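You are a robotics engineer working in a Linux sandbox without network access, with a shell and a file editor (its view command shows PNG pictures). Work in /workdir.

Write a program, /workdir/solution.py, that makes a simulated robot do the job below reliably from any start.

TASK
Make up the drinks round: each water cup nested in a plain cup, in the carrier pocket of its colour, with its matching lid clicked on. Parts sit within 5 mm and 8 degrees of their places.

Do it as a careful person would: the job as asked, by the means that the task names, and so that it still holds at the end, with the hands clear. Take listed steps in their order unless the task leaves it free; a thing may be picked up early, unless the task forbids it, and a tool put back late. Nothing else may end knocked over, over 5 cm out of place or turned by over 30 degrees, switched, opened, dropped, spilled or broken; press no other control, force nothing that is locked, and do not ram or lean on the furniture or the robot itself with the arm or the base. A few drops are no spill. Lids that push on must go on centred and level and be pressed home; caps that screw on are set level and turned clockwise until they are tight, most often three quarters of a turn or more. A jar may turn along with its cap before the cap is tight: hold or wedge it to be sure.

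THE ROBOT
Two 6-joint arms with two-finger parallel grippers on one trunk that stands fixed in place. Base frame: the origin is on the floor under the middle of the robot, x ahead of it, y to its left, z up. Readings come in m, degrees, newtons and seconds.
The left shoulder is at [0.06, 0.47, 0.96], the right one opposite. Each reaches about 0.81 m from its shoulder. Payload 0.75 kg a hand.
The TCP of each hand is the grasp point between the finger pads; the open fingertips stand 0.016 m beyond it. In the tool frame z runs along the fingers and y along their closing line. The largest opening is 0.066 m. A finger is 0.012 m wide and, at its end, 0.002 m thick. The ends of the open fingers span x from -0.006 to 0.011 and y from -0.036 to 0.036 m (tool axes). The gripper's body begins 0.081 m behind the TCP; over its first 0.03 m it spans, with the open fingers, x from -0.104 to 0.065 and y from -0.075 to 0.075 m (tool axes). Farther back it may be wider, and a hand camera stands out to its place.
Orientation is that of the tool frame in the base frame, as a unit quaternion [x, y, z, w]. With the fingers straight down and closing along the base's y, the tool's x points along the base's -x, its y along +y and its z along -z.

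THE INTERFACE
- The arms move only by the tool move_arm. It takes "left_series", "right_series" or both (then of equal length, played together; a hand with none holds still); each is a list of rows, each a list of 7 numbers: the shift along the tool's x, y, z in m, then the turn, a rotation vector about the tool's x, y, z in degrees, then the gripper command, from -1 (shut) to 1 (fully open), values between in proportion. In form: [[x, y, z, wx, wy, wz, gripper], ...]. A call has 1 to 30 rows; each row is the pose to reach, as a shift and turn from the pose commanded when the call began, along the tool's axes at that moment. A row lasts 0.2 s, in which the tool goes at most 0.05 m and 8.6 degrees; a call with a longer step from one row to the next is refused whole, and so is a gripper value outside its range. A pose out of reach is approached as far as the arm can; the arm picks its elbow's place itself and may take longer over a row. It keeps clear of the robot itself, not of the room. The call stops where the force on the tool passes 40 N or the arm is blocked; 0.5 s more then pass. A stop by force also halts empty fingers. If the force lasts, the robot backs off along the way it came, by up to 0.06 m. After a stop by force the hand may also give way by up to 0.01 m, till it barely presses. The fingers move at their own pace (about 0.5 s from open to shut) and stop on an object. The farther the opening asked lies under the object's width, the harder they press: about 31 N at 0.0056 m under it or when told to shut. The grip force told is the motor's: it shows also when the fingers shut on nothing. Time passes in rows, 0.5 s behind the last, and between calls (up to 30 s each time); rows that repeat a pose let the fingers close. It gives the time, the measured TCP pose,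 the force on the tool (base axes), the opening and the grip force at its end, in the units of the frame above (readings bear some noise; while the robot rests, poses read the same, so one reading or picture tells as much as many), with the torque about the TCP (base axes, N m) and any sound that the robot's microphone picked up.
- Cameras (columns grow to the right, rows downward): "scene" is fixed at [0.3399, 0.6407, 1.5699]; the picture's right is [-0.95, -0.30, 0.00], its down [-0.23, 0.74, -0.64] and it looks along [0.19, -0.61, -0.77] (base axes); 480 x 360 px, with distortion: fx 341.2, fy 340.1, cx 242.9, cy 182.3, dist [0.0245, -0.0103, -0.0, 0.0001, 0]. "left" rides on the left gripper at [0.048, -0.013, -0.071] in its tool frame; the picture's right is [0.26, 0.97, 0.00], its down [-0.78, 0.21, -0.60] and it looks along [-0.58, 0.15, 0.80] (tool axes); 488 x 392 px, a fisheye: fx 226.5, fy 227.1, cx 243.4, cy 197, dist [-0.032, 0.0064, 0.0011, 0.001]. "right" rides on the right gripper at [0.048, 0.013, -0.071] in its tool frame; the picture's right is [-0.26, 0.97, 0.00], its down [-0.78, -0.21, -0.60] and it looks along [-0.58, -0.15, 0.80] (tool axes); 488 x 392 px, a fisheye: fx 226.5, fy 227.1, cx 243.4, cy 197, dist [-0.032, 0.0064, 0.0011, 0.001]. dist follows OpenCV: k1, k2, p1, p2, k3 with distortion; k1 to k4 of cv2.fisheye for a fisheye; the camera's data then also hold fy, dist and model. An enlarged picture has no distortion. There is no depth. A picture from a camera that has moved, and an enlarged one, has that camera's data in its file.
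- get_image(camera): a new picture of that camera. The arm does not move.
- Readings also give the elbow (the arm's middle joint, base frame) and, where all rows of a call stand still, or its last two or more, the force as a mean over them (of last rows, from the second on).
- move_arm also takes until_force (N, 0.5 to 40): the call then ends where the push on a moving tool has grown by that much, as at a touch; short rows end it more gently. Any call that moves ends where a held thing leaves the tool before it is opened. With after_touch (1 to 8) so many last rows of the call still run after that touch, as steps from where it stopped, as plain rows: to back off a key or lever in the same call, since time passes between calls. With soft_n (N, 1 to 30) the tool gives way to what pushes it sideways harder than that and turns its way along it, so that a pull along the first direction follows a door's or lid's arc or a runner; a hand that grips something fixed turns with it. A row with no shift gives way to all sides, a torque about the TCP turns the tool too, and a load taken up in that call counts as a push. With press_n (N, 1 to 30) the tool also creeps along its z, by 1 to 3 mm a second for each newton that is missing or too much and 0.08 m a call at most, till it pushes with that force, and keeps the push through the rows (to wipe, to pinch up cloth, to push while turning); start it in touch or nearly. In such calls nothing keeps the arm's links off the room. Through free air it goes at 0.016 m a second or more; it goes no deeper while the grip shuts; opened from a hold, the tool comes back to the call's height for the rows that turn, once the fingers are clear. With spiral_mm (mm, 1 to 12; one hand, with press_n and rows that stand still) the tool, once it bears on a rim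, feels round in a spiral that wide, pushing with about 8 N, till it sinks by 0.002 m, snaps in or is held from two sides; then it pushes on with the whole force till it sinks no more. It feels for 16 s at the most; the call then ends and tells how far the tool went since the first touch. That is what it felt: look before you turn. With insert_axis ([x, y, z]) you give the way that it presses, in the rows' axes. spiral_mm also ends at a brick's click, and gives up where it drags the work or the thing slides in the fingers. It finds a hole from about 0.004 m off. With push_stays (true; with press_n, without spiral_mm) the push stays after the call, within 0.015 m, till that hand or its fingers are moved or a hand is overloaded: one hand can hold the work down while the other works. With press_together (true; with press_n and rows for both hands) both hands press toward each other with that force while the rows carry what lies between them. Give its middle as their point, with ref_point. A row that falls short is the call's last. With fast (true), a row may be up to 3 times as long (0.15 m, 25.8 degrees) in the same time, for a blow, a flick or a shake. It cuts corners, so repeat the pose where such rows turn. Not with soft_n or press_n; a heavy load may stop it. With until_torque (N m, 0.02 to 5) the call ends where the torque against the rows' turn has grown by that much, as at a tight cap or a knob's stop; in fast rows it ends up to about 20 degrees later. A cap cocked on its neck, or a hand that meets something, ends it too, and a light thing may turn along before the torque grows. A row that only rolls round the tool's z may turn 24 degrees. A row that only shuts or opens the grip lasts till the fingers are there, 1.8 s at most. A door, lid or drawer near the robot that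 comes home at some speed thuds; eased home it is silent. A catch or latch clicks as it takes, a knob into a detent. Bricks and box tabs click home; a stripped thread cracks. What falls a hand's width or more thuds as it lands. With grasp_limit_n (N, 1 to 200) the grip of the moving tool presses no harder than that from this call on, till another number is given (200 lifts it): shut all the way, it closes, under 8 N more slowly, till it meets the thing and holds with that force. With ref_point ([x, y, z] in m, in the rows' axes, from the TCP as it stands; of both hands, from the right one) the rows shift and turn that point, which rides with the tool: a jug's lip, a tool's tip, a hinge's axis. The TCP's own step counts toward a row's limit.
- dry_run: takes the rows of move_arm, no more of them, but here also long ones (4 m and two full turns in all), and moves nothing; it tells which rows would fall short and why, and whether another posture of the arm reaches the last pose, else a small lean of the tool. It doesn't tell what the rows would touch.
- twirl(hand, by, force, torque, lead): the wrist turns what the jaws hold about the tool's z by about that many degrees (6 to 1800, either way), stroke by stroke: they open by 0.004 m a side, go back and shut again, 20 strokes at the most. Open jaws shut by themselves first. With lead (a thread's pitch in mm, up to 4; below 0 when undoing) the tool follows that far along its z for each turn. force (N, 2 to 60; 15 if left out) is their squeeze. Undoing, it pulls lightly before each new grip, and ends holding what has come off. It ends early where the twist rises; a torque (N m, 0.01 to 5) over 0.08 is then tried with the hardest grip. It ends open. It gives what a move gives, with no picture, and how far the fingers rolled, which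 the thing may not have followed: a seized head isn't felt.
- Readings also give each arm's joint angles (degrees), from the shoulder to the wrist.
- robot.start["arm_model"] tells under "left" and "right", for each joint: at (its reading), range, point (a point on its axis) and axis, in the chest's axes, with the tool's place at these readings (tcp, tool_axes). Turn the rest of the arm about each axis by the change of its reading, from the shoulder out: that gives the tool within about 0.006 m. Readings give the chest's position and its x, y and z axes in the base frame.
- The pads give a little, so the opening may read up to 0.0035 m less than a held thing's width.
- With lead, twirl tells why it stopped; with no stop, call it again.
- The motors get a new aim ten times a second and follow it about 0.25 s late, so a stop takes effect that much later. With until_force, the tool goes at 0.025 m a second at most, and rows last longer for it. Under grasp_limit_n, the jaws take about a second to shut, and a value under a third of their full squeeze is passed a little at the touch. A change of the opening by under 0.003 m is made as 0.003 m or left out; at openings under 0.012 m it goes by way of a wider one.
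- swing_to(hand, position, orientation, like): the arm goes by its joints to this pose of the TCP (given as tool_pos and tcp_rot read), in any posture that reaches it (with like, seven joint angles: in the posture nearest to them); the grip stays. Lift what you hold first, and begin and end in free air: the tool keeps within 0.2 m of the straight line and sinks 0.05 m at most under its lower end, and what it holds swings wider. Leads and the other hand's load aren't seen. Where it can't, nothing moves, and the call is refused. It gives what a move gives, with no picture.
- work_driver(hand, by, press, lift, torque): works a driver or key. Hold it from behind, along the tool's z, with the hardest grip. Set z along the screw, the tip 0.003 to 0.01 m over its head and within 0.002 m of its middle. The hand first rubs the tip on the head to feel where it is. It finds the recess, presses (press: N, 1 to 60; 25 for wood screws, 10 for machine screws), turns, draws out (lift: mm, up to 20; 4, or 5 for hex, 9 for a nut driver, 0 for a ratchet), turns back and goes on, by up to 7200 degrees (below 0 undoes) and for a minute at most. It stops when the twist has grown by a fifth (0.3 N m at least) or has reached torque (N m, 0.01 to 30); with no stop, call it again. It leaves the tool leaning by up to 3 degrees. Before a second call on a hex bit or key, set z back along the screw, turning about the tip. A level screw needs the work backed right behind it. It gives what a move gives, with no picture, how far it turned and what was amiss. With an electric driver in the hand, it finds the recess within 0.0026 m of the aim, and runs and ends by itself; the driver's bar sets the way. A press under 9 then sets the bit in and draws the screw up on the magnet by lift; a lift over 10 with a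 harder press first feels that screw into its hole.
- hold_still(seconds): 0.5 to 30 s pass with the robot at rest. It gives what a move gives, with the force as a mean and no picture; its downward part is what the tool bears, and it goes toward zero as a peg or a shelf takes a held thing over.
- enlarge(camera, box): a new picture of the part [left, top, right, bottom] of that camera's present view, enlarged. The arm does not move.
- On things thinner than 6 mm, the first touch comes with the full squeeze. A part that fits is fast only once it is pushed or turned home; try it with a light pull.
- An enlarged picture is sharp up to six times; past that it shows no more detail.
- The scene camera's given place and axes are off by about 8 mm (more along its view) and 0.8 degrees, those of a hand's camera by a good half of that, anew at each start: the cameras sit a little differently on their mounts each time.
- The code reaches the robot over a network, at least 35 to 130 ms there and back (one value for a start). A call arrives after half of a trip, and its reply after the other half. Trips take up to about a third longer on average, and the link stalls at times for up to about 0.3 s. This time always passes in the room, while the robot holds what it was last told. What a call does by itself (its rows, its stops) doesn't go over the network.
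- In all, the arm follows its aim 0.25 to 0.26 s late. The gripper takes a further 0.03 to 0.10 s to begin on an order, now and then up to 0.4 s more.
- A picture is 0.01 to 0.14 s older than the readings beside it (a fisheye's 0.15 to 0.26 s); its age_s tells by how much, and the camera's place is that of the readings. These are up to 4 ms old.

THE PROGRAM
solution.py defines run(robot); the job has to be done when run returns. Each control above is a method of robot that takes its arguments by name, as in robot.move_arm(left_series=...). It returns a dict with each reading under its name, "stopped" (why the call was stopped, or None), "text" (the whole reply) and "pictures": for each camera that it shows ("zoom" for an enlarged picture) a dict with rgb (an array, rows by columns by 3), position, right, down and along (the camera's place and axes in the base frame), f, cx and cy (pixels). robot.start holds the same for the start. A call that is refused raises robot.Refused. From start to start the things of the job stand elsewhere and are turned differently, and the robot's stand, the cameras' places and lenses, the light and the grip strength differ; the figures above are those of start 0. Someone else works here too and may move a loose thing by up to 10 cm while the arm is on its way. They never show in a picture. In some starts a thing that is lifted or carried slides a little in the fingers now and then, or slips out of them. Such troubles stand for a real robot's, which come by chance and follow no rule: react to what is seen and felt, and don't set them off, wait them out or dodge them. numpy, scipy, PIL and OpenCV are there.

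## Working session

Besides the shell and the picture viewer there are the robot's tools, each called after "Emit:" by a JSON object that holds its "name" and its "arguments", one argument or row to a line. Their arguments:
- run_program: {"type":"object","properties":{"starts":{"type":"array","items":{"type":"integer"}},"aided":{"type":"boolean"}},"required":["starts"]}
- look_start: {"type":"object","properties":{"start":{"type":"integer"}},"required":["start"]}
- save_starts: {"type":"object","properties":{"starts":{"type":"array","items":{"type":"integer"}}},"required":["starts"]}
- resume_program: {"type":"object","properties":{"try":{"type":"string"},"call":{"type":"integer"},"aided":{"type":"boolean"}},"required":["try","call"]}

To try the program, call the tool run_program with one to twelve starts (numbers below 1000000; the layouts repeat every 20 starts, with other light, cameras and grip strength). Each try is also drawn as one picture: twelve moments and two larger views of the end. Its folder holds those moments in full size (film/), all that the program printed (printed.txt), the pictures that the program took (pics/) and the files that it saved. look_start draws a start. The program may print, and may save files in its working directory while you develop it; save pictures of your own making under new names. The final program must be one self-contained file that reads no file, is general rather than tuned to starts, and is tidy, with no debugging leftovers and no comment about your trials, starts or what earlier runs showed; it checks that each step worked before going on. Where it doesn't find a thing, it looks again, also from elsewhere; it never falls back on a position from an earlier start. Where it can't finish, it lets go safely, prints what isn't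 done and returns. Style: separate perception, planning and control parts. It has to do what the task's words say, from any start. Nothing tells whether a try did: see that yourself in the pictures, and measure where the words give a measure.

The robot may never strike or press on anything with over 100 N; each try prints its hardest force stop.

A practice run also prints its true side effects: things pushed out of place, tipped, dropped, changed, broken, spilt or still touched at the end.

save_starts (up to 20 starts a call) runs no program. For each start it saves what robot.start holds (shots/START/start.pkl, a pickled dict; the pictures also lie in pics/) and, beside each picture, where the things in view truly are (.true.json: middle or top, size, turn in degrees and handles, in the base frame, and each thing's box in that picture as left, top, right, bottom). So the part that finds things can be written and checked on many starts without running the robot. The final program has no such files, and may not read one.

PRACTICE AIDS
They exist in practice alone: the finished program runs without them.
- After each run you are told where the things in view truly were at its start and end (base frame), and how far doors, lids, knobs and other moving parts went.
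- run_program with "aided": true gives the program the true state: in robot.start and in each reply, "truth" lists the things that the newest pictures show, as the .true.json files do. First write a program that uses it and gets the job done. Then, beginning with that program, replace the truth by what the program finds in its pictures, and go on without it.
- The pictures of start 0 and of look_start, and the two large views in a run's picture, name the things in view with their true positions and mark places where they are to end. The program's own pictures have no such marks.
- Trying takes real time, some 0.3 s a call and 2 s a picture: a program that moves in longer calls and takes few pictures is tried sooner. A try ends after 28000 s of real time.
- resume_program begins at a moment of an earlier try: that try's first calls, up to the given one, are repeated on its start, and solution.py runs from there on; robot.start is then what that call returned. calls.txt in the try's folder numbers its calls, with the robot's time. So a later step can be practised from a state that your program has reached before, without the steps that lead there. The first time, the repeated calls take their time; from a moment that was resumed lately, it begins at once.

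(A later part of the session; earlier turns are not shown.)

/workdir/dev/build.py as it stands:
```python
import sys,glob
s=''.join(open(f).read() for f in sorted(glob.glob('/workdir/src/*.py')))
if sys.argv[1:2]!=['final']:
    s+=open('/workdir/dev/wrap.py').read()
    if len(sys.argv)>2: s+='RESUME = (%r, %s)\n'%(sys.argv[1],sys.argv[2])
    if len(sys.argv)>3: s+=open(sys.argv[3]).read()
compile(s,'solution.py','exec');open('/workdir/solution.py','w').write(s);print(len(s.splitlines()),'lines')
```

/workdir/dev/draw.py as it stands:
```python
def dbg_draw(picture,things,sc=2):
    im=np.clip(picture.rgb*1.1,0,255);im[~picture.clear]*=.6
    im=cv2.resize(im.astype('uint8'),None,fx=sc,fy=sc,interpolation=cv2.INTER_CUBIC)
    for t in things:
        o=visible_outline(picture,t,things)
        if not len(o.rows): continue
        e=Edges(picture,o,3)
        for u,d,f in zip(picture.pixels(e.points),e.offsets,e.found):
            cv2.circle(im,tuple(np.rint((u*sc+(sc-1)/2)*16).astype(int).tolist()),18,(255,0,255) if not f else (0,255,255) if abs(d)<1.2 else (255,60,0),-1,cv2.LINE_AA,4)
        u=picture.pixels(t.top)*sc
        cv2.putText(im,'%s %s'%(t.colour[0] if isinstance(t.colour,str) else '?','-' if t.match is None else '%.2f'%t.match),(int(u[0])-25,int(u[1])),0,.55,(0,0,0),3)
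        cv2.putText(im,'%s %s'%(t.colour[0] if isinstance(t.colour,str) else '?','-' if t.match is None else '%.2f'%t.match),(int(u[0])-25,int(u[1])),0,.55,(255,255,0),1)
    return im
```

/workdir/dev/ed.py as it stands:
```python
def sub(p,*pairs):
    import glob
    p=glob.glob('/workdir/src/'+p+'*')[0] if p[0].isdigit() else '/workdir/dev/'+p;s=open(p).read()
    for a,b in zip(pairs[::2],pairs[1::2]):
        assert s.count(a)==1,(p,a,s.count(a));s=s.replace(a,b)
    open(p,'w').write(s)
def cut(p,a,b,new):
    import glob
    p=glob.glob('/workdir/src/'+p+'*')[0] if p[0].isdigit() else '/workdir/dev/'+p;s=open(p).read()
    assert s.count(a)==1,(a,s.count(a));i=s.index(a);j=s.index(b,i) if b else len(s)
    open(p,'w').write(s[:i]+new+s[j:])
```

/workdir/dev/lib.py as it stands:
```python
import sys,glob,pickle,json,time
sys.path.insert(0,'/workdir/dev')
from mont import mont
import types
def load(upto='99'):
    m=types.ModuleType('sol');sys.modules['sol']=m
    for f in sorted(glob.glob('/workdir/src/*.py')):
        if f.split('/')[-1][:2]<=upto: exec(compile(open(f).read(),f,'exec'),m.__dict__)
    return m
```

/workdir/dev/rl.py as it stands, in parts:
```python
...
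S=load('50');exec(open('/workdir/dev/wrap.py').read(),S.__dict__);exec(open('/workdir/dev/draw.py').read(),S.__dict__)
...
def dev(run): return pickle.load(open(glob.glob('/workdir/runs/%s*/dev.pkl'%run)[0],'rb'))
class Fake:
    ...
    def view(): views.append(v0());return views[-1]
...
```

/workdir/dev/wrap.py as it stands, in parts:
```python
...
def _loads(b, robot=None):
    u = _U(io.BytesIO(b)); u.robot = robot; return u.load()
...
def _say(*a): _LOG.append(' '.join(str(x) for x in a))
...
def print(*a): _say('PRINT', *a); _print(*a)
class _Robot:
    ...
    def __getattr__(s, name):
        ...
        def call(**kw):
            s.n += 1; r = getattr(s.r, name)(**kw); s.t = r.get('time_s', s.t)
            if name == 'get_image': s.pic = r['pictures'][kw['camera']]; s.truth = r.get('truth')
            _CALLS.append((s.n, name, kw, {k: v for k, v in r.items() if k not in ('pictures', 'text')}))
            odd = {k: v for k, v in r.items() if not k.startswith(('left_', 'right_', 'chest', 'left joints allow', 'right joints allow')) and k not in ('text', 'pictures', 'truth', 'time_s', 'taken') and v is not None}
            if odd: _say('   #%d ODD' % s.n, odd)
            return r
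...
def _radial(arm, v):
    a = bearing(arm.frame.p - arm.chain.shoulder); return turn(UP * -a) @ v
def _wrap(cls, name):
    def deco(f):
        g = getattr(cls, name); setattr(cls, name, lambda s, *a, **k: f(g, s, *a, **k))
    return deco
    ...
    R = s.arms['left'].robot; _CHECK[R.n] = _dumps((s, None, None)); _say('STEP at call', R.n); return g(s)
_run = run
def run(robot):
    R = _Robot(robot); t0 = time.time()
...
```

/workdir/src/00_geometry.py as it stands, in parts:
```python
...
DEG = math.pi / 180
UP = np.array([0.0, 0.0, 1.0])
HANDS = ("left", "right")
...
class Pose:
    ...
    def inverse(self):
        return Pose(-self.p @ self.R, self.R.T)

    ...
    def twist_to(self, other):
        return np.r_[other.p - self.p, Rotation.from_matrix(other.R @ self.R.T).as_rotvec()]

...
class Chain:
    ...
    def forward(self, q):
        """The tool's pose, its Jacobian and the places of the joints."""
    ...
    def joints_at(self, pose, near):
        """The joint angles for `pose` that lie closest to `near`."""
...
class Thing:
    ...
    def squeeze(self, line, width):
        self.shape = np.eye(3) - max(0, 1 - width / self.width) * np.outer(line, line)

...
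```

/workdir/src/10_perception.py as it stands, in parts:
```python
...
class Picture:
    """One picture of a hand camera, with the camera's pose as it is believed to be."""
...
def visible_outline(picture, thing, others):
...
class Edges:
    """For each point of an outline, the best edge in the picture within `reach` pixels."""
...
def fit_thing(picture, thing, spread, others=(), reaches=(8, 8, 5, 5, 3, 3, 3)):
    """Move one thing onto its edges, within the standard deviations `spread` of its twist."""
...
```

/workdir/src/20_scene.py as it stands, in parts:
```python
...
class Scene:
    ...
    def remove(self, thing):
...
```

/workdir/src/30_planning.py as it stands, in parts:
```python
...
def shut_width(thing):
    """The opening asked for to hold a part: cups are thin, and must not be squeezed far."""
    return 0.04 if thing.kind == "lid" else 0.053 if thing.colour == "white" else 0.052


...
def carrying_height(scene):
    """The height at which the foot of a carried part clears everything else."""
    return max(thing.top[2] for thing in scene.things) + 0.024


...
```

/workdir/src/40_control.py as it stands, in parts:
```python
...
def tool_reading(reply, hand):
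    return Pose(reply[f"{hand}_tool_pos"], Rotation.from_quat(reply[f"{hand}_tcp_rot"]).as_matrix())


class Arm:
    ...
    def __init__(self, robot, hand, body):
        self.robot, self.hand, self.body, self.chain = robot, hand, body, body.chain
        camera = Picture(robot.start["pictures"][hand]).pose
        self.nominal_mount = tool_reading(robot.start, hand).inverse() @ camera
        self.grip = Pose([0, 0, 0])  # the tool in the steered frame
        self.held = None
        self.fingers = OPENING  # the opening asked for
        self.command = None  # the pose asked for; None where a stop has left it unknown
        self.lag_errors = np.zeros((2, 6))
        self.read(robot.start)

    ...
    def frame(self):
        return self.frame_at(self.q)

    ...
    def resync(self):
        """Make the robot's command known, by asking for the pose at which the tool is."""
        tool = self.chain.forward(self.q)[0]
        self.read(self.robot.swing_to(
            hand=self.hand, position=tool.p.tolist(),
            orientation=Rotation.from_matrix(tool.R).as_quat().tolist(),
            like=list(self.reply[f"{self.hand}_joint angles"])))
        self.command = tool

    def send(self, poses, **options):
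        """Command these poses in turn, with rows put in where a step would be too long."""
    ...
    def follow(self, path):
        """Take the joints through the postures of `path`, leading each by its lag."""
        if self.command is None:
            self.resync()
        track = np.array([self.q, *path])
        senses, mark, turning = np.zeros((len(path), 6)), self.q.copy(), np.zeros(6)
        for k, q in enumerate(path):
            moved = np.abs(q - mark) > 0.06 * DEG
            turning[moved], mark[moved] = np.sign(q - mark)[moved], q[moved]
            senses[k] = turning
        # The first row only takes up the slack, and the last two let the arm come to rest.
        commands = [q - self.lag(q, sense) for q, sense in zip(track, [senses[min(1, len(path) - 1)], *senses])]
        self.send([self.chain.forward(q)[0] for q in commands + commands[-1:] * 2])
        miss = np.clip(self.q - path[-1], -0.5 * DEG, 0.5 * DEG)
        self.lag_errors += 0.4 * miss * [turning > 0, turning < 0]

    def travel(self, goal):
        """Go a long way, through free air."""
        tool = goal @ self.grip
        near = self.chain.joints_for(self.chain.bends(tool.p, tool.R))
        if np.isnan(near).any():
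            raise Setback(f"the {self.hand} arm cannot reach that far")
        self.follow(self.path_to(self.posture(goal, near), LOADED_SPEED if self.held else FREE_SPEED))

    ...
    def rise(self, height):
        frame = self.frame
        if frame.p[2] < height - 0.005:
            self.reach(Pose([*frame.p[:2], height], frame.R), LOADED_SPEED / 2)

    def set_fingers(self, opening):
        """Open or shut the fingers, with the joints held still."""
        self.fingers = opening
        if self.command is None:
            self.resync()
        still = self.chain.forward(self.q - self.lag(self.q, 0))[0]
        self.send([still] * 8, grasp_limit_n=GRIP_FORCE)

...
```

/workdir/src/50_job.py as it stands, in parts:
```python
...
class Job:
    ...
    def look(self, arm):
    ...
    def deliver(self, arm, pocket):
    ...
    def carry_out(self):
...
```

```bash
cd /workdir/dev; python3 - <<'E'
from ed import *
sub('30','0.053 if thing.colour == "white" else 0.052','0.049')
sub('40','''        self.command = None  # the pose asked for; None where a stop has left it unknown
''','''        self.command = tool_reading(robot.start, hand)  # the pose last asked for
        self.in_step = False  # whether that pose is known exactly
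''','''        self.command = tool

''','''        self.command, self.in_step = tool, True

''','''                self.command = None
''','''                self.command, self.in_step = tool_reading(self.reply, self.hand), False
''','''        if self.command is None:
            self.resync()
        track''','''        track''','''        if self.command is None:
            self.resync()
        still''','''        still''','''        tool = goal @ self.grip
''','''        if not self.in_step:
            self.resync()
        tool = goal @ self.grip
''','''        self.lag_errors += 0.4 * miss * [turning > 0, turning < 0]
''','''        rolls = math.sin(self.q[4]) ** 2  # with a straight wrist, the two rolls stand in for each other
        self.lag_errors += 0.35 * miss * [1, 1, 1, rolls, 1, rolls] * [turning > 0, turning < 0]
''')
sub('wrap.py','''_run = run
''','''@_wrap(Job, 'recover')
def _(g, s, *a):
    s._n = getattr(s, '_n', 0) + 1
    if s._n > MAX_SETBACKS: raise RuntimeError('too many setbacks')
    return g(s, *a)
MAX_SETBACKS = 2
_run = run
''',"if odd: _say('   #%d ODD' % s.n, odd)","if odd: _say('   #%d ODD' % s.n, {k: v for k, v in odd.items() if not k.startswith('stopped in')})")
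E
python3 build.py 008_start14 33 <(cat <<'E'
def experiment(job, hand, pocket, R):
    arm=job.arms[hand]
    for a in job.arms.values(): a.in_step=True
    job.look(arm); thing=min(job.scene.loose,key=lambda t:np.linalg.norm(t.pose.p-arm.frame.p)); scene=job.scene
    arm.set_fingers(shut_width(thing))
    arm.grip = thing.pose.inverse() @ arm.body.tool(arm.q)[0]
    arm.held = thing
    scene.remove(thing)
    arm.rise(carrying_height(scene))
    job.look(arm); job.deliver(arm,2); job.carry_out()
E
)
```

```text
1697 lines
```

Emit:
{"name": "resume_program", "arguments": {
  "try": "008_start14",
  "call": 33,
  "aided": true
}}

```text
start 14: the program ran to its end; ended at 369 s after 177 calls; force stops 0; side effects: round blue lid is still touched; picture: runs/009_start14/film.png
truly, at the start (base frame, m): cup carrier middle [0.487, 0.016, 0.771], turned -91.0 degrees; plain cup middle [0.512, 0.178, 0.786], turned 167.0 degrees; water cup middle [0.306, -0.217, 0.786], turned -156.0 degrees; plain cup middle [0.502, 0.358, 0.786], turned 133.0 degrees; water cup middle [0.418, -0.154, 0.786], turned 165.0 degrees; plain cup middle [0.319, 0.298, 0.786], turned -172.0 degrees; water cup middle [0.474, -0.296, 0.786], turned -95.0 degrees; plain cup middle [0.4, 0.322, 0.786], turned -91.0 degrees; water cup middle [0.553, -0.184, 0.786], turned 99.0 degrees; cup lid middle [0.327, -0.036, 0.763], turned -1.0 degrees; cup lid middle [0.335, 0.152, 0.763], turned -91.0 degrees; cup lid middle [0.332, -0.118, 0.763], turned -91.0 degrees; cup lid middle [0.334, 0.062, 0.763], turned -91.0 degrees; drinks tray middle [0.442, 0.016, 0.754], turned -91.0 degrees; drinks leaflet middle [0.75, 0.108, 0.883], turned -97.0 degrees
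truly, at the end (base frame, m): cup carrier middle [0.483, 0.017, 0.771], turned -93.0 degrees; plain cup middle [0.526, -0.031, 0.79], turned 151.0 degrees; water cup middle [0.53, 0.061, 0.803], turned -153.0 degrees; plain cup middle [0.53, 0.061, 0.79], turned 99.0 degrees; water cup middle [0.526, -0.031, 0.803], turned 169.0 degrees; plain cup middle [0.439, 0.064, 0.79], turned 174.0 degrees; water cup middle [0.439, 0.064, 0.803], turned -60.0 degrees; plain cup middle [0.434, -0.026, 0.79], turned -132.0 degrees; water cup middle [0.434, -0.026, 0.803], turned 120.0 degrees; cup lid middle [0.327, -0.036, 0.763], turned -1.0 degrees; cup lid middle [0.526, -0.032, 0.847], turned -91.0 degrees; cup lid middle [0.332, -0.118, 0.763], turned -91.0 degrees; cup lid middle [0.334, 0.062, 0.763], turned -91.0 degrees; drinks tray middle [0.442, 0.016, 0.754], turned -91.0 degrees; drinks leaflet middle [0.75, 0.108, 0.883], turned -97.0 degrees
                         ~^^^^^^^^^^^^^^^
  File "solution.py", line 1651, in _
    t = arm.held; _say(' DELIVER', t); _CHECK[arm.robot.n] = _dumps((s, arm.hand, pocket)); g(s, arm, pocket)
                                                                                            ~^^^^^^^^^^^^^^^^
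  File "solution.py", line 1535, in deliver
    self.press(arm, mark, over)
    ~~~~~~~~~~^^^^^^^^^^^^^^^^^
  File "solution.py", line 1545, in press
    raise NotImplementedError
NotImplementedError

calls 210 looks 73 robot time 369.2 wall 487
```

```bash
cd /workdir; grep -vE " move n" runs/009_start14/log.txt | cut -c1-150 | sed -E 's/ +/ /g; s/\[ /[/g' | awk '/Traceback/{exit} {print}' | grep -E "LOOK.*HELD|fingers|SEATED|TAKE|ODD|PRINT" | cut -c1-140
```

```text
 #35 fingers 0.049 -> 0.0502 force 5.8 drift [0.9 0.4 0.3]
 #37 LOOK1 l t69 [-0.4 1. -0. ] [0. 0.1 0. ] HELD 0.70 [1.4 -0. -0.4] [-0.2 -0.1 -0. ] C:100 
 #39 LOOK2 l t72 [-0.2 0.6 0.7] [0.3 0.1 0.1] HELD 0.80 [-0.1 -0. 0.2] [0.1 -0.2 0. ] C:100 bwc:100 ywc:100 gwc:100 
 #41 LOOK3 l t76 [-0.4 -0.2 0.2] [-0. -0.1 0.1] HELD 0.89 [-0. -0. -0.] [-0. 0.1 0. ] C:97 bwc:100 ywc:100 
 #43 LOOK4 l t78 [-0. 0.1 0.1] [-0. -0.1 0. ] HELD 0.71 [0.3 0.1 -0.1] [0.1 -0. -0. ] C:97 bwc:95 
 #45 fingers 0.066 -> 0.0655 force 0.0 drift [-0.6 -0.2 0.2]
 SEATED plain cup [0.5 -0.3 1.6] [-0.1 0.3 -102. ] 1.0 [525.4 -31.1 759.3]
TAKE left plain cup [492. 358. 755.1] pocket 3 tilt 24 cost 0.4
 #54 fingers 0.049 -> 0.0504 force 6.6 drift [0. 0.9 -0.1]
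 #56 LOOK9 l t102 [-0.2 -0. 0.3] [0.1 0.1 -0. ] HELD 0.84 [0.7 0.5 -0.2] [-0.2 0. -0. ] C:100 
 #58 LOOK10 l t106 [-0.1 -0. 1. ] [0. 0. 0.] HELD 0.79 [0. -0.1 -0.1] [-0.1 -0. -0. ] C:100 bwc:100 pc:98 
 #60 LOOK11 l t109 [-0.3 0. 0.3] [-0. 0.1 0.1] HELD 0.91 [-0. -0. 0.1] [-0.1 -0. -0. ] C:100 
 #63 LOOK12 l t114 [-0.1 -0.4 -0.1] [-0. -0. 0.1] HELD 0.76 [0.1 0. -0. ] [0. -0. -0.] C:99 
 #65 fingers 0.066 -> 0.0659 force 0.0 drift [-0. 0. 0.]
 SEATED plain cup [-0.4 1.4 1.5] [-0.2 -0.3 -119.9] 0.9842896394239694 [525.4 61.9 759.2]
TAKE left plain cup [391.7 320.7 755. ] pocket 1 tilt 24 cost 0.6
 #74 fingers 0.049 -> 0.0506 force 7.7 drift [0.3 0.2 -0.1]
 #76 LOOK17 l t137 [-0.3 0. 0.3] [0.1 0.1 0. ] HELD 0.82 [0.9 1.3 -0.2] [1.1 -0. 0. ] C:100 
 #78 LOOK18 l t142 [0. 0.2 0.6] [0. 0. 0.1] HELD 0.81 [0.1 -0.1 -0.2] [-0.2 -0.1 0. ] C:100 bwc:96 gl:100 rwc:93 pc:92 pc:99 
 #80 LOOK19 l t145 [-0.1 0.2 0.3] [0.1 -0. 0.1] HELD 0.86 [-0. 0.1 0.1] [0.1 -0. 0. ] C:100 bwc:89 gl:100 ywc:100 pc:74 
 #82 LOOK20 l t148 [0.2 -0.2 0.2] [0. -0. 0.2] HELD 0.83 [0.2 0. -0.2] [-0. -0.1 0. ] C:93 gl:100 ywc:97 pc:80 
 #84 fingers 0.066 -> 0.0657 force 0.0 drift [-0.5 0.2 -0.5]
 SEATED plain cup [-0.2 -0.4 1.3] [-0.3 -0.2 -126. ] 0.9999999999999999 [433.2 -30.9 759.1]
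TAKE left plain cup [310.9 296.8 755. ] pocket 0 tilt 16 cost 0.0
 #93 fingers 0.049 -> 0.0504 force 6.8 drift [0. -0.7 -0.2]
 #95 LOOK25 l t172 [-0.3 0.1 0.5] [0. 0. 0.1] HELD 1.00 [0.5 -0.5 -0.4] [-0.3 0.2 0. ] C:88 bl:100 yl:100 
 #97 LOOK26 l t176 [0. 0.1 -0.1] [0. 0.1 -0. ] HELD 0.91 [-0. 0.1 -0. ] [0.2 -0. -0. ] C:99 rl:100 gl:100 pc:98 
 #99 LOOK27 l t179 [0.1 0.1 0.7] [0.1 0. 0.1] HELD 0.92 [-0. 0. 0.1] [-0. -0. 0.] C:100 rl:100 gl:100 pc:88 
 #101 LOOK28 l t182 [-0.1 0.2 0.4] [0.1 0. 0. ] HELD 0.94 [0. -0. -0.1] [-0. 0. -0.] C:93 rl:100 pc:84 
 #103 fingers 0.066 -> 0.0657 force 0.1 drift [-0.1 0.1 0.1]
 SEATED plain cup [0.7 -0.6 1.2] [-0.2 0.2 -102. ] 0.9842969909845486 [434.8 61. 759.1]
TAKE right blue water cup [411.5 -153.8 755. ] pocket 2 tilt 28 cost 0.8
 #113 fingers 0.049 -> 0.0531 force 8.2 drift [0.2 0. 0.4]
 #115 LOOK33 r t209 [-0.4 -0.7 -0.2] [-0. -0.1 0. ] HELD 0.80 [1.5 0.3 0.3] [0.9 -0.6 -0. ] C:100 rl:94 ywc:96 bl:96 gwc:95 yl:81 pc:88 
 #117 LOOK34 r t213 [-1.7 -1. -0.8] [-0.1 -0.1 -0.1] HELD 0.73 [-0.2 0.1 0.3] [0. -0.1 -0. ] C:100 ywc:81 pc:93 pc:91 pc:100 pc:92 
 #120 LOOK35 r t216 [-0.5 -0.5 -0.3] [-0. -0. 0.] HELD 0.72 [-0. -0. -0.] [0. 0. 0.] C:100 ywc:74 pc:91 pc:92 pc:100 pc:95 
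 #122 LOOK36 r t220 [-0.1 -0.3 -0.1] [-0. -0. 0.1] HELD 0.64 [2.5 0.3 -0.8] [0.4 -1.1 -0. ] C:99 pc:54 pc:100 pc:82 
 #124 LOOK37 r t221 [0.4 -0.5 -0.2] [-0.1 0. 0.2] HELD 0.70 [0.5 -0.1 -0.2] [0. -0.3 -0. ] C:99 pc:51 pc:100 pc:82 
 #127 fingers 0.066 -> 0.0657 force 0.1 drift [0.5 -2.2 1. ]
 SEATED blue water cup [-1.5 1. 3.9] [0.7 0.1 -173.4] 0.9999999999999999 [523.9 -31.4 771.3]
TAKE right red water cup [300.7 -217.9 755. ] pocket 3 tilt 44 cost 4.9
 #136 fingers 0.049 -> 0.0533 force 8.2 drift [0.3 -0.1 0. ]
 #138 LOOK42 r t248 [-1. -0.6 0. ] [-0.3 -0.2 0.1] HELD 0.85 [2.9 -1. -0.7] [0.2 -0.7 -0. ] rl:100 gl:100 ywc:94 gwc:100 yl:86 
 #140 LOOK43 r t254 [-0.4 -0.9 -1.1] [0. -0.1 0. ] HELD 0.83 [0. -0.9 0.1] [-0.5 -0.8 -0. ] C:100 pc:90 bwc:100 
 #142 LOOK44 r t256 [-0.7 -0.5 -0.6] [-0. -0.1 0. ] HELD 0.78 [-0.1 0.1 -0.1] [0. 0.2 0. ] C:97 pc:81 bwc:81 
 #146 LOOK45 r t262 [-0.7 -0.5 -0.3] [0.1 0. 0. ] HELD 0.73 [1.4 -0.1 -0. ] [0.1 -0.6 -0. ] C:95 pc:27 pc:85 bwc:81 
 #148 fingers 0.066 -> 0.0659 force 0.0 drift [0.2 0.1 0.7]
 SEATED red water cup [-0. -0.9 3.1] [0.3 0.6 -174. ] 0.98351742907741 [524.1 62. 770.4]
TAKE right yellow water cup [551.1 -183.1 754.8] pocket 1 tilt 16 cost 0.0
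 #157 fingers 0.049 -> 0.0536 force 7.5 drift [0.3 0.1 0.3]
 #159 LOOK50 r t286 [-1. -0.3 -0.2] [-0. 0. 0.1] HELD 0.82 [1.2 -0.1 -0.5] [0.1 0.1 0. ] C:97 pc:9 bwc:100 
 #161 LOOK51 r t289 [-0.1 0.1 0.5] [-0. -0.1 0. ] HELD 0.87 [-0. -0. 0.4] [0. -0.1 -0. ] C:99 bl:100 yl:93 pc:100 bwc:97 
 #163 LOOK52 r t292 [-0.5 -0.5 -0.5] [-0.1 -0.1 0. ] HELD 0.89 [0.2 -0.1 -0.2] [-0.1 -0.1 0. ] C:99 bl:100 yl:92 pc:92 rwc:65 
 #165 LOOK53 r t295 [-0.1 -0.4 -0.2] [-0.2 0.1 0.1] HELD 1.00 [2.4 1.1 -1.1] [1. -1.4 -0. ] C:100 bl:100 yl:99 pc:81 rwc:64 
 #167 LOOK54 r t297 [-0.5 -0.6 -0.4] [-0. -0.1 0. ] HELD 1.00 [1.9 -0.2 0. ] [-0.1 -1.8 -0. ] C:96 rl:100 bl:100 yl:98 pc:35 rwc:61 
 #169 LOOK55 r t299 [-0.6 -0.7 -0.1] [-0. -0.1 0. ] HELD 1.00 [1.2 -0.2 -0.1] [-0.2 -1.1 0. ] C:93 rl:100 bl:100 yl:98 pc:35 rwc:58 
 #171 fingers 0.066 -> 0.0659 force 0.0 drift [0.5 -0.3 1.2]
 SEATED yellow water cup [-0. 0.7 4.3] [0.3 -1.1 -156. ] 0.9831241606169862 [428.5 -27. 771.4]
TAKE right green water cup [470.8 -296.1 755.3] pocket 0 tilt 28 cost 1.4
 #180 fingers 0.049 -> 0.0531 force 8.2 drift [0.4 0.2 0.4]
 #182 LOOK60 r t323 [-0.6 -0.1 -0.6] [-0.1 -0.2 0.1] HELD 0.89 [1.4 -0.6 -0.1] [-0.2 -0.3 0. ] C:93 
 #184 LOOK61 r t328 [-0.7 -0.2 -0. ] [0.1 -0.2 0.1] HELD 0.70 [-0.4 -0.2 0.2] [0.2 0.1 -0. ] C:99 bl:100 pc:90 pc:81 pc:100 bwc:97 rwc:93 yw
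 #186 LOOK62 r t331 [-0.7 -0.4 -0.2] [-0. -0. 0.1] HELD 0.81 [-0.3 0.1 0.4] [0.2 -0.1 -0. ] C:96 bl:100 pc:92 pc:79 pc:98 bwc:98 rwc:80 ywc:
 #188 LOOK63 r t334 [-0.3 -0.6 -0.5] [0. -0.1 0. ] HELD 0.95 [3.1 0.8 -1.4] [0.3 -1. -0. ] C:100 bl:100 pc:87 pc:60 bwc:79 ywc:100 
 #190 LOOK64 r t336 [-0.5 -0.6 -0.1] [-0.1 -0.1 0. ] HELD 1.00 [2.6 0.1 0. ] [0.1 -2.5 -0. ] C:99 bl:100 yl:100 pc:88 pc:30 bwc:96 ywc:97 
 #192 LOOK65 r t338 [-0.3 -0.5 -0.1] [-0.1 -0. 0.1] HELD 0.96 [2.1 -0. -0.2] [-0.1 -1.7 -0. ] C:99 bl:100 yl:96 pc:90 pc:30 bwc:96 ywc:100 
 #194 fingers 0.066 -> 0.0659 force 0.1 drift [0.3 0.1 2.1]
 SEATED green water cup [0.6 0.8 5.4] [0.5 -0.8 -144. ] 1.0000000000000002 [433.2 63.5 772.6]
TAKE right blue lid [328.4 151.6 754.4] pocket 2 tilt 36 cost 2.2
 #204 fingers 0.040 -> 0.0500 force 9.4 drift [0.2 0.5 -0.1]
 #206 LOOK70 r t362 [-1.9 -0.5 -1.9] [-0.2 -0. 0. ] HELD 1.00 [1.7 -0.8 2.8] [-0. 0.1 0. ] C:91 pc:88 rwc:84 gwc:98 
 #208 LOOK71 r t367 [-0.3 -0.7 -1. ] [-0.1 -0.1 0. ] HELD 1.00 [-0.2 0. 0. ] [-0.1 0.1 0. ] C:100 pc:63 pc:47 bwc:82 ywc:100 gwc:98 
 #210 LOOK72 r t369 [-0.5 -0.6 -0.7] [-0.1 -0. 0.1] HELD 1.00 [-0. 0.1 -0. ] [0.1 -0. -0. ] C:95 pc:76 pc:75 ywc:97 gwc:100 
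```

View /workdir/runs/009_start14/film.png

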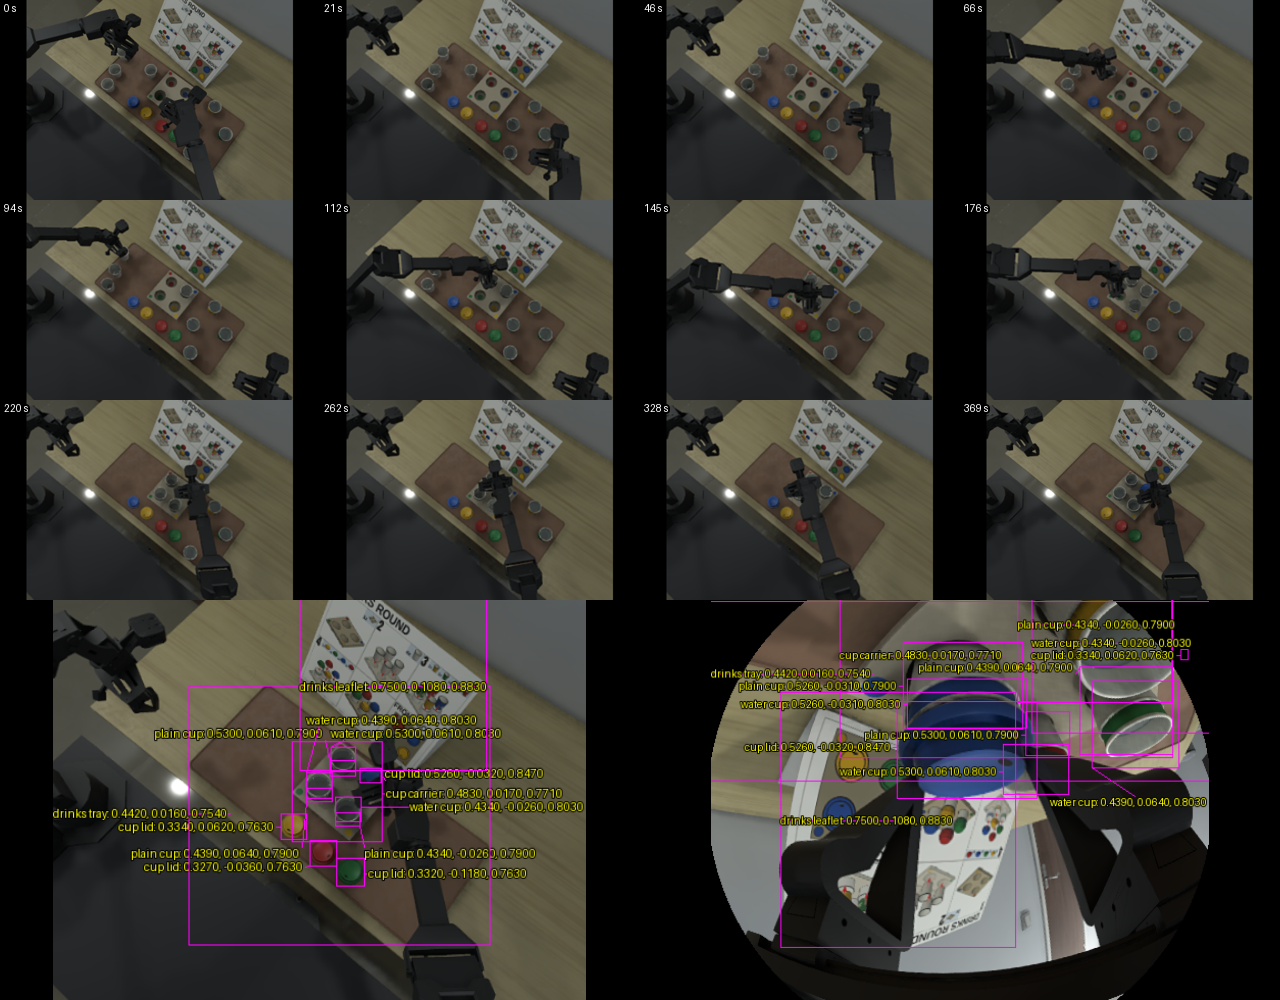

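```bash
cd /workdir/dev; export OMP_NUM_THREADS=1; cat > z.py <<'E'
from rl import *
np.set_printoptions(precision=2,suppress=True,linewidth=200)
D=dev('009');calls={c[0]:c for c in D['calls']}
for h in HANDS:
    out=[]
    for L in D['looks']:
        if L['hand']!=h or L['n']-1 not in calls: continue
        R=Fake(L);job=S._loads(L['state'],R);arm=job.arms[h];pic=Picture(R.pic)
        tool=tool_reading(calls[L['n']-1][3],h);m=tool.inverse()@pic.pose;d=arm.nominal_mount.twist_to(m)
        qp=arm.chain.joints_at(pic.pose@arm.nominal_mount.inverse(),arm.q)
        out.append(np.r_[d[:3]*1000,d[3:]/DEG,1000*(arm.chain.forward(qp)[0].p-arm.chain.forward(arm.q)[0].p)])
    print(h,arm.nominal_mount.p*1000,np.mean(out,0),np.std(out,0))
def rms(pic,t,others):
    e=Edges(pic,visible_outline(pic,t,others),3);ok=e.found&(np.abs(e.offsets)<2.5);return np.sqrt((e.weights*np.minimum(e.offsets**2,2))[ok].sum()/e.weights[ok].sum())
for i in (1,9,25,33,42,50,60):
    L=D['looks'][i];R=Fake(L);job=S._loads(L['state'],R);arm=job.arms[L['hand']];v=arm.view();t=arm.held;p0=t.pose;y=arm.grip.R[:,1];x=np.cross(y,UP)
    best=[]
    for w in np.arange(-1.5,4.6,.75):
      for kx in (1,1.02,1.04):
        t.pose=p0;t.squeeze(y,arm.opening+.0027+w/1000);t.shape+=(kx-1)*np.outer(x,x)
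        m=fit_thing(v.picture,t,np.r_[[0.003]*3,4*DEG,4*DEG,.01*DEG],[]);d=p0.twist_to(t.pose)
        best.append((rms(v.picture,t,[]),m,w+2.7,kx,S._radial(arm,d[:3])*1000,S._radial(arm,d[3:])/DEG))
    best.sort(key=lambda b:b[0]);print(i,t,arm.opening)
    for b in best[:2]+[b for b in best if abs(b[2]-2.7)<.01 and b[3]==1]: print('    %.2f m%.2f give %.2f kx %.2f'%b[:4],*b[4:])
E
python3 z.py; python3 rl.py 009 33 52 53 57 72 69
```

```text
left [ 48.17 -12.98 -70.11] [-0.05 -0.24 -0.33 -0.07  0.01 -0.06 -0.17 -0.05  0.3 ] [0.15 0.21 0.18 0.05 0.04 0.04 0.22 0.15 0.16]
right [ 44.95  12.21 -67.06] [ 0.73 -0.37  0.13  0.03 -0.05 -0.06 -0.04 -0.62 -0.38] [0.28 0.19 0.19 0.05 0.04 0.04 0.21 0.21 0.29]
1 plain cup 0.0496
    0.34 m0.70 give 2.70 kx 1.02 [ 1.74 -0.04 -0.57] [-0.23  0.11  0.  ]
    0.35 m0.71 give 1.95 kx 1.00 [ 1.01 -0.15 -0.14] [-0.25 -0.14  0.  ]
    0.35 m0.70 give 2.70 kx 1.00 [ 1.36 -0.03 -0.39] [-0.23 -0.13  0.  ]
9 plain cup 0.0493
    0.40 m0.84 give 2.70 kx 1.00 [ 0.74  0.51 -0.17] [-0.21  0.02  0.  ]
    0.40 m0.85 give 2.70 kx 1.02 [ 1.16  0.53 -0.52] [-0.27  0.3   0.  ]
    0.40 m0.84 give 2.70 kx 1.00 [ 0.74  0.51 -0.17] [-0.21  0.02  0.  ]
25 plain cup 0.0496
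    0.28 m1.00 give 3.45 kx 1.04 [ 1.71 -0.39 -1.83] [-0.53  0.73  0.  ]
    0.28 m1.00 give 2.70 kx 1.02 [ 1.01 -0.53 -1.01] [-0.48  0.49  0.  ]
    0.37 m1.00 give 2.70 kx 1.00 [ 0.54 -0.51 -0.45] [-0.33  0.24  0.  ]
33 blue water cup 0.0521
    0.40 m0.82 give 1.95 kx 1.02 [1.64 0.24 0.16] [ 0.88 -0.29  0.  ]
    0.41 m0.82 give 2.70 kx 1.04 [ 2.43  0.22 -0.42] [ 0.93 -0.01  0.  ]
    0.57 m0.79 give 2.70 kx 1.00 [1.49 0.33 0.3 ] [ 0.86 -0.58 -0.  ]
42 red water cup 0.0527
    0.47 m0.87 give 1.95 kx 1.04 [ 3.15 -0.98 -0.68] [ 0.4  -0.32 -0.  ]
    0.48 m0.88 give 1.20 kx 1.00 [ 2.07 -0.91 -0.31] [ 0.37 -0.78 -0.  ]
    0.63 m0.87 give 2.70 kx 1.00 [ 2.91 -1.04 -0.69] [ 0.21 -0.71 -0.  ]
50 yellow water cup 0.0525
    0.39 m0.89 give 1.95 kx 1.04 [ 1.5  -0.01 -0.93] [0.04 0.86 0.  ]
    0.39 m0.89 give 1.20 kx 1.02 [0.72 0.04 0.01] [-0.02  0.58  0.  ]
    0.67 m0.82 give 2.70 kx 1.00 [ 1.22 -0.04 -0.51] [0.14 0.14 0.  ]
60 green water cup 0.0525
    0.36 m0.95 give 1.20 kx 1.02 [ 1.15 -0.4  -0.01] [-0.19  0.05  0.  ]
    0.36 m0.95 give 1.95 kx 1.04 [ 1.94 -0.49 -0.62] [-0.2   0.35  0.  ]
    0.67 m0.89 give 2.70 kx 1.00 [ 1.33 -0.55 -0.08] [-0.2  -0.26 -0.  ]
33   #115 LOOK0 r t0 [-0.4 -0.7 -0.2] [-0.  -0.1  0. ] HELD 0.80 [1.5 0.3 0.3] [ 0.9 -0.6 -0. ] C:100 rl:94 ywc:96 bl:96 gwc:95 yl:81 pc:88 
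52   #163 LOOK1 r t0 [-0.5 -0.5 -0.5] [-0.1 -0.1  0. ] HELD 0.89 [ 0.2 -0.1 -0.2] [-0.1 -0.1  0. ] C:99 bl:100 yl:92 pc:92 rwc:65 
53   #165 LOOK2 r t0 [-0.1 -0.4 -0.2] [-0.2  0.1  0.1] HELD 1.00 [ 2.4  1.1 -1.1] [ 1.  -1.4 -0. ] C:100 bl:100 yl:99 pc:81 rwc:64 
57   #175 LOOK3 r t0 [-0.3 -0.6  0. ] [-0.1 -0.1 -0. ]  C:94 gwc:100 
72   #210 LOOK4 r t0 [-0.5 -0.6 -0.7] [-0.1 -0.   0.1] HELD 1.00 [-0.   0.1 -0. ] [ 0.1 -0.  -0. ] C:95 pc:76 pc:75 ywc:97 gwc:100 
69   #203 LOOK5 r t0 [ 0.1 -0.2 -0. ] [-0.1 -0.  -0. ]  bl:100 yl:91 pc:1 
```

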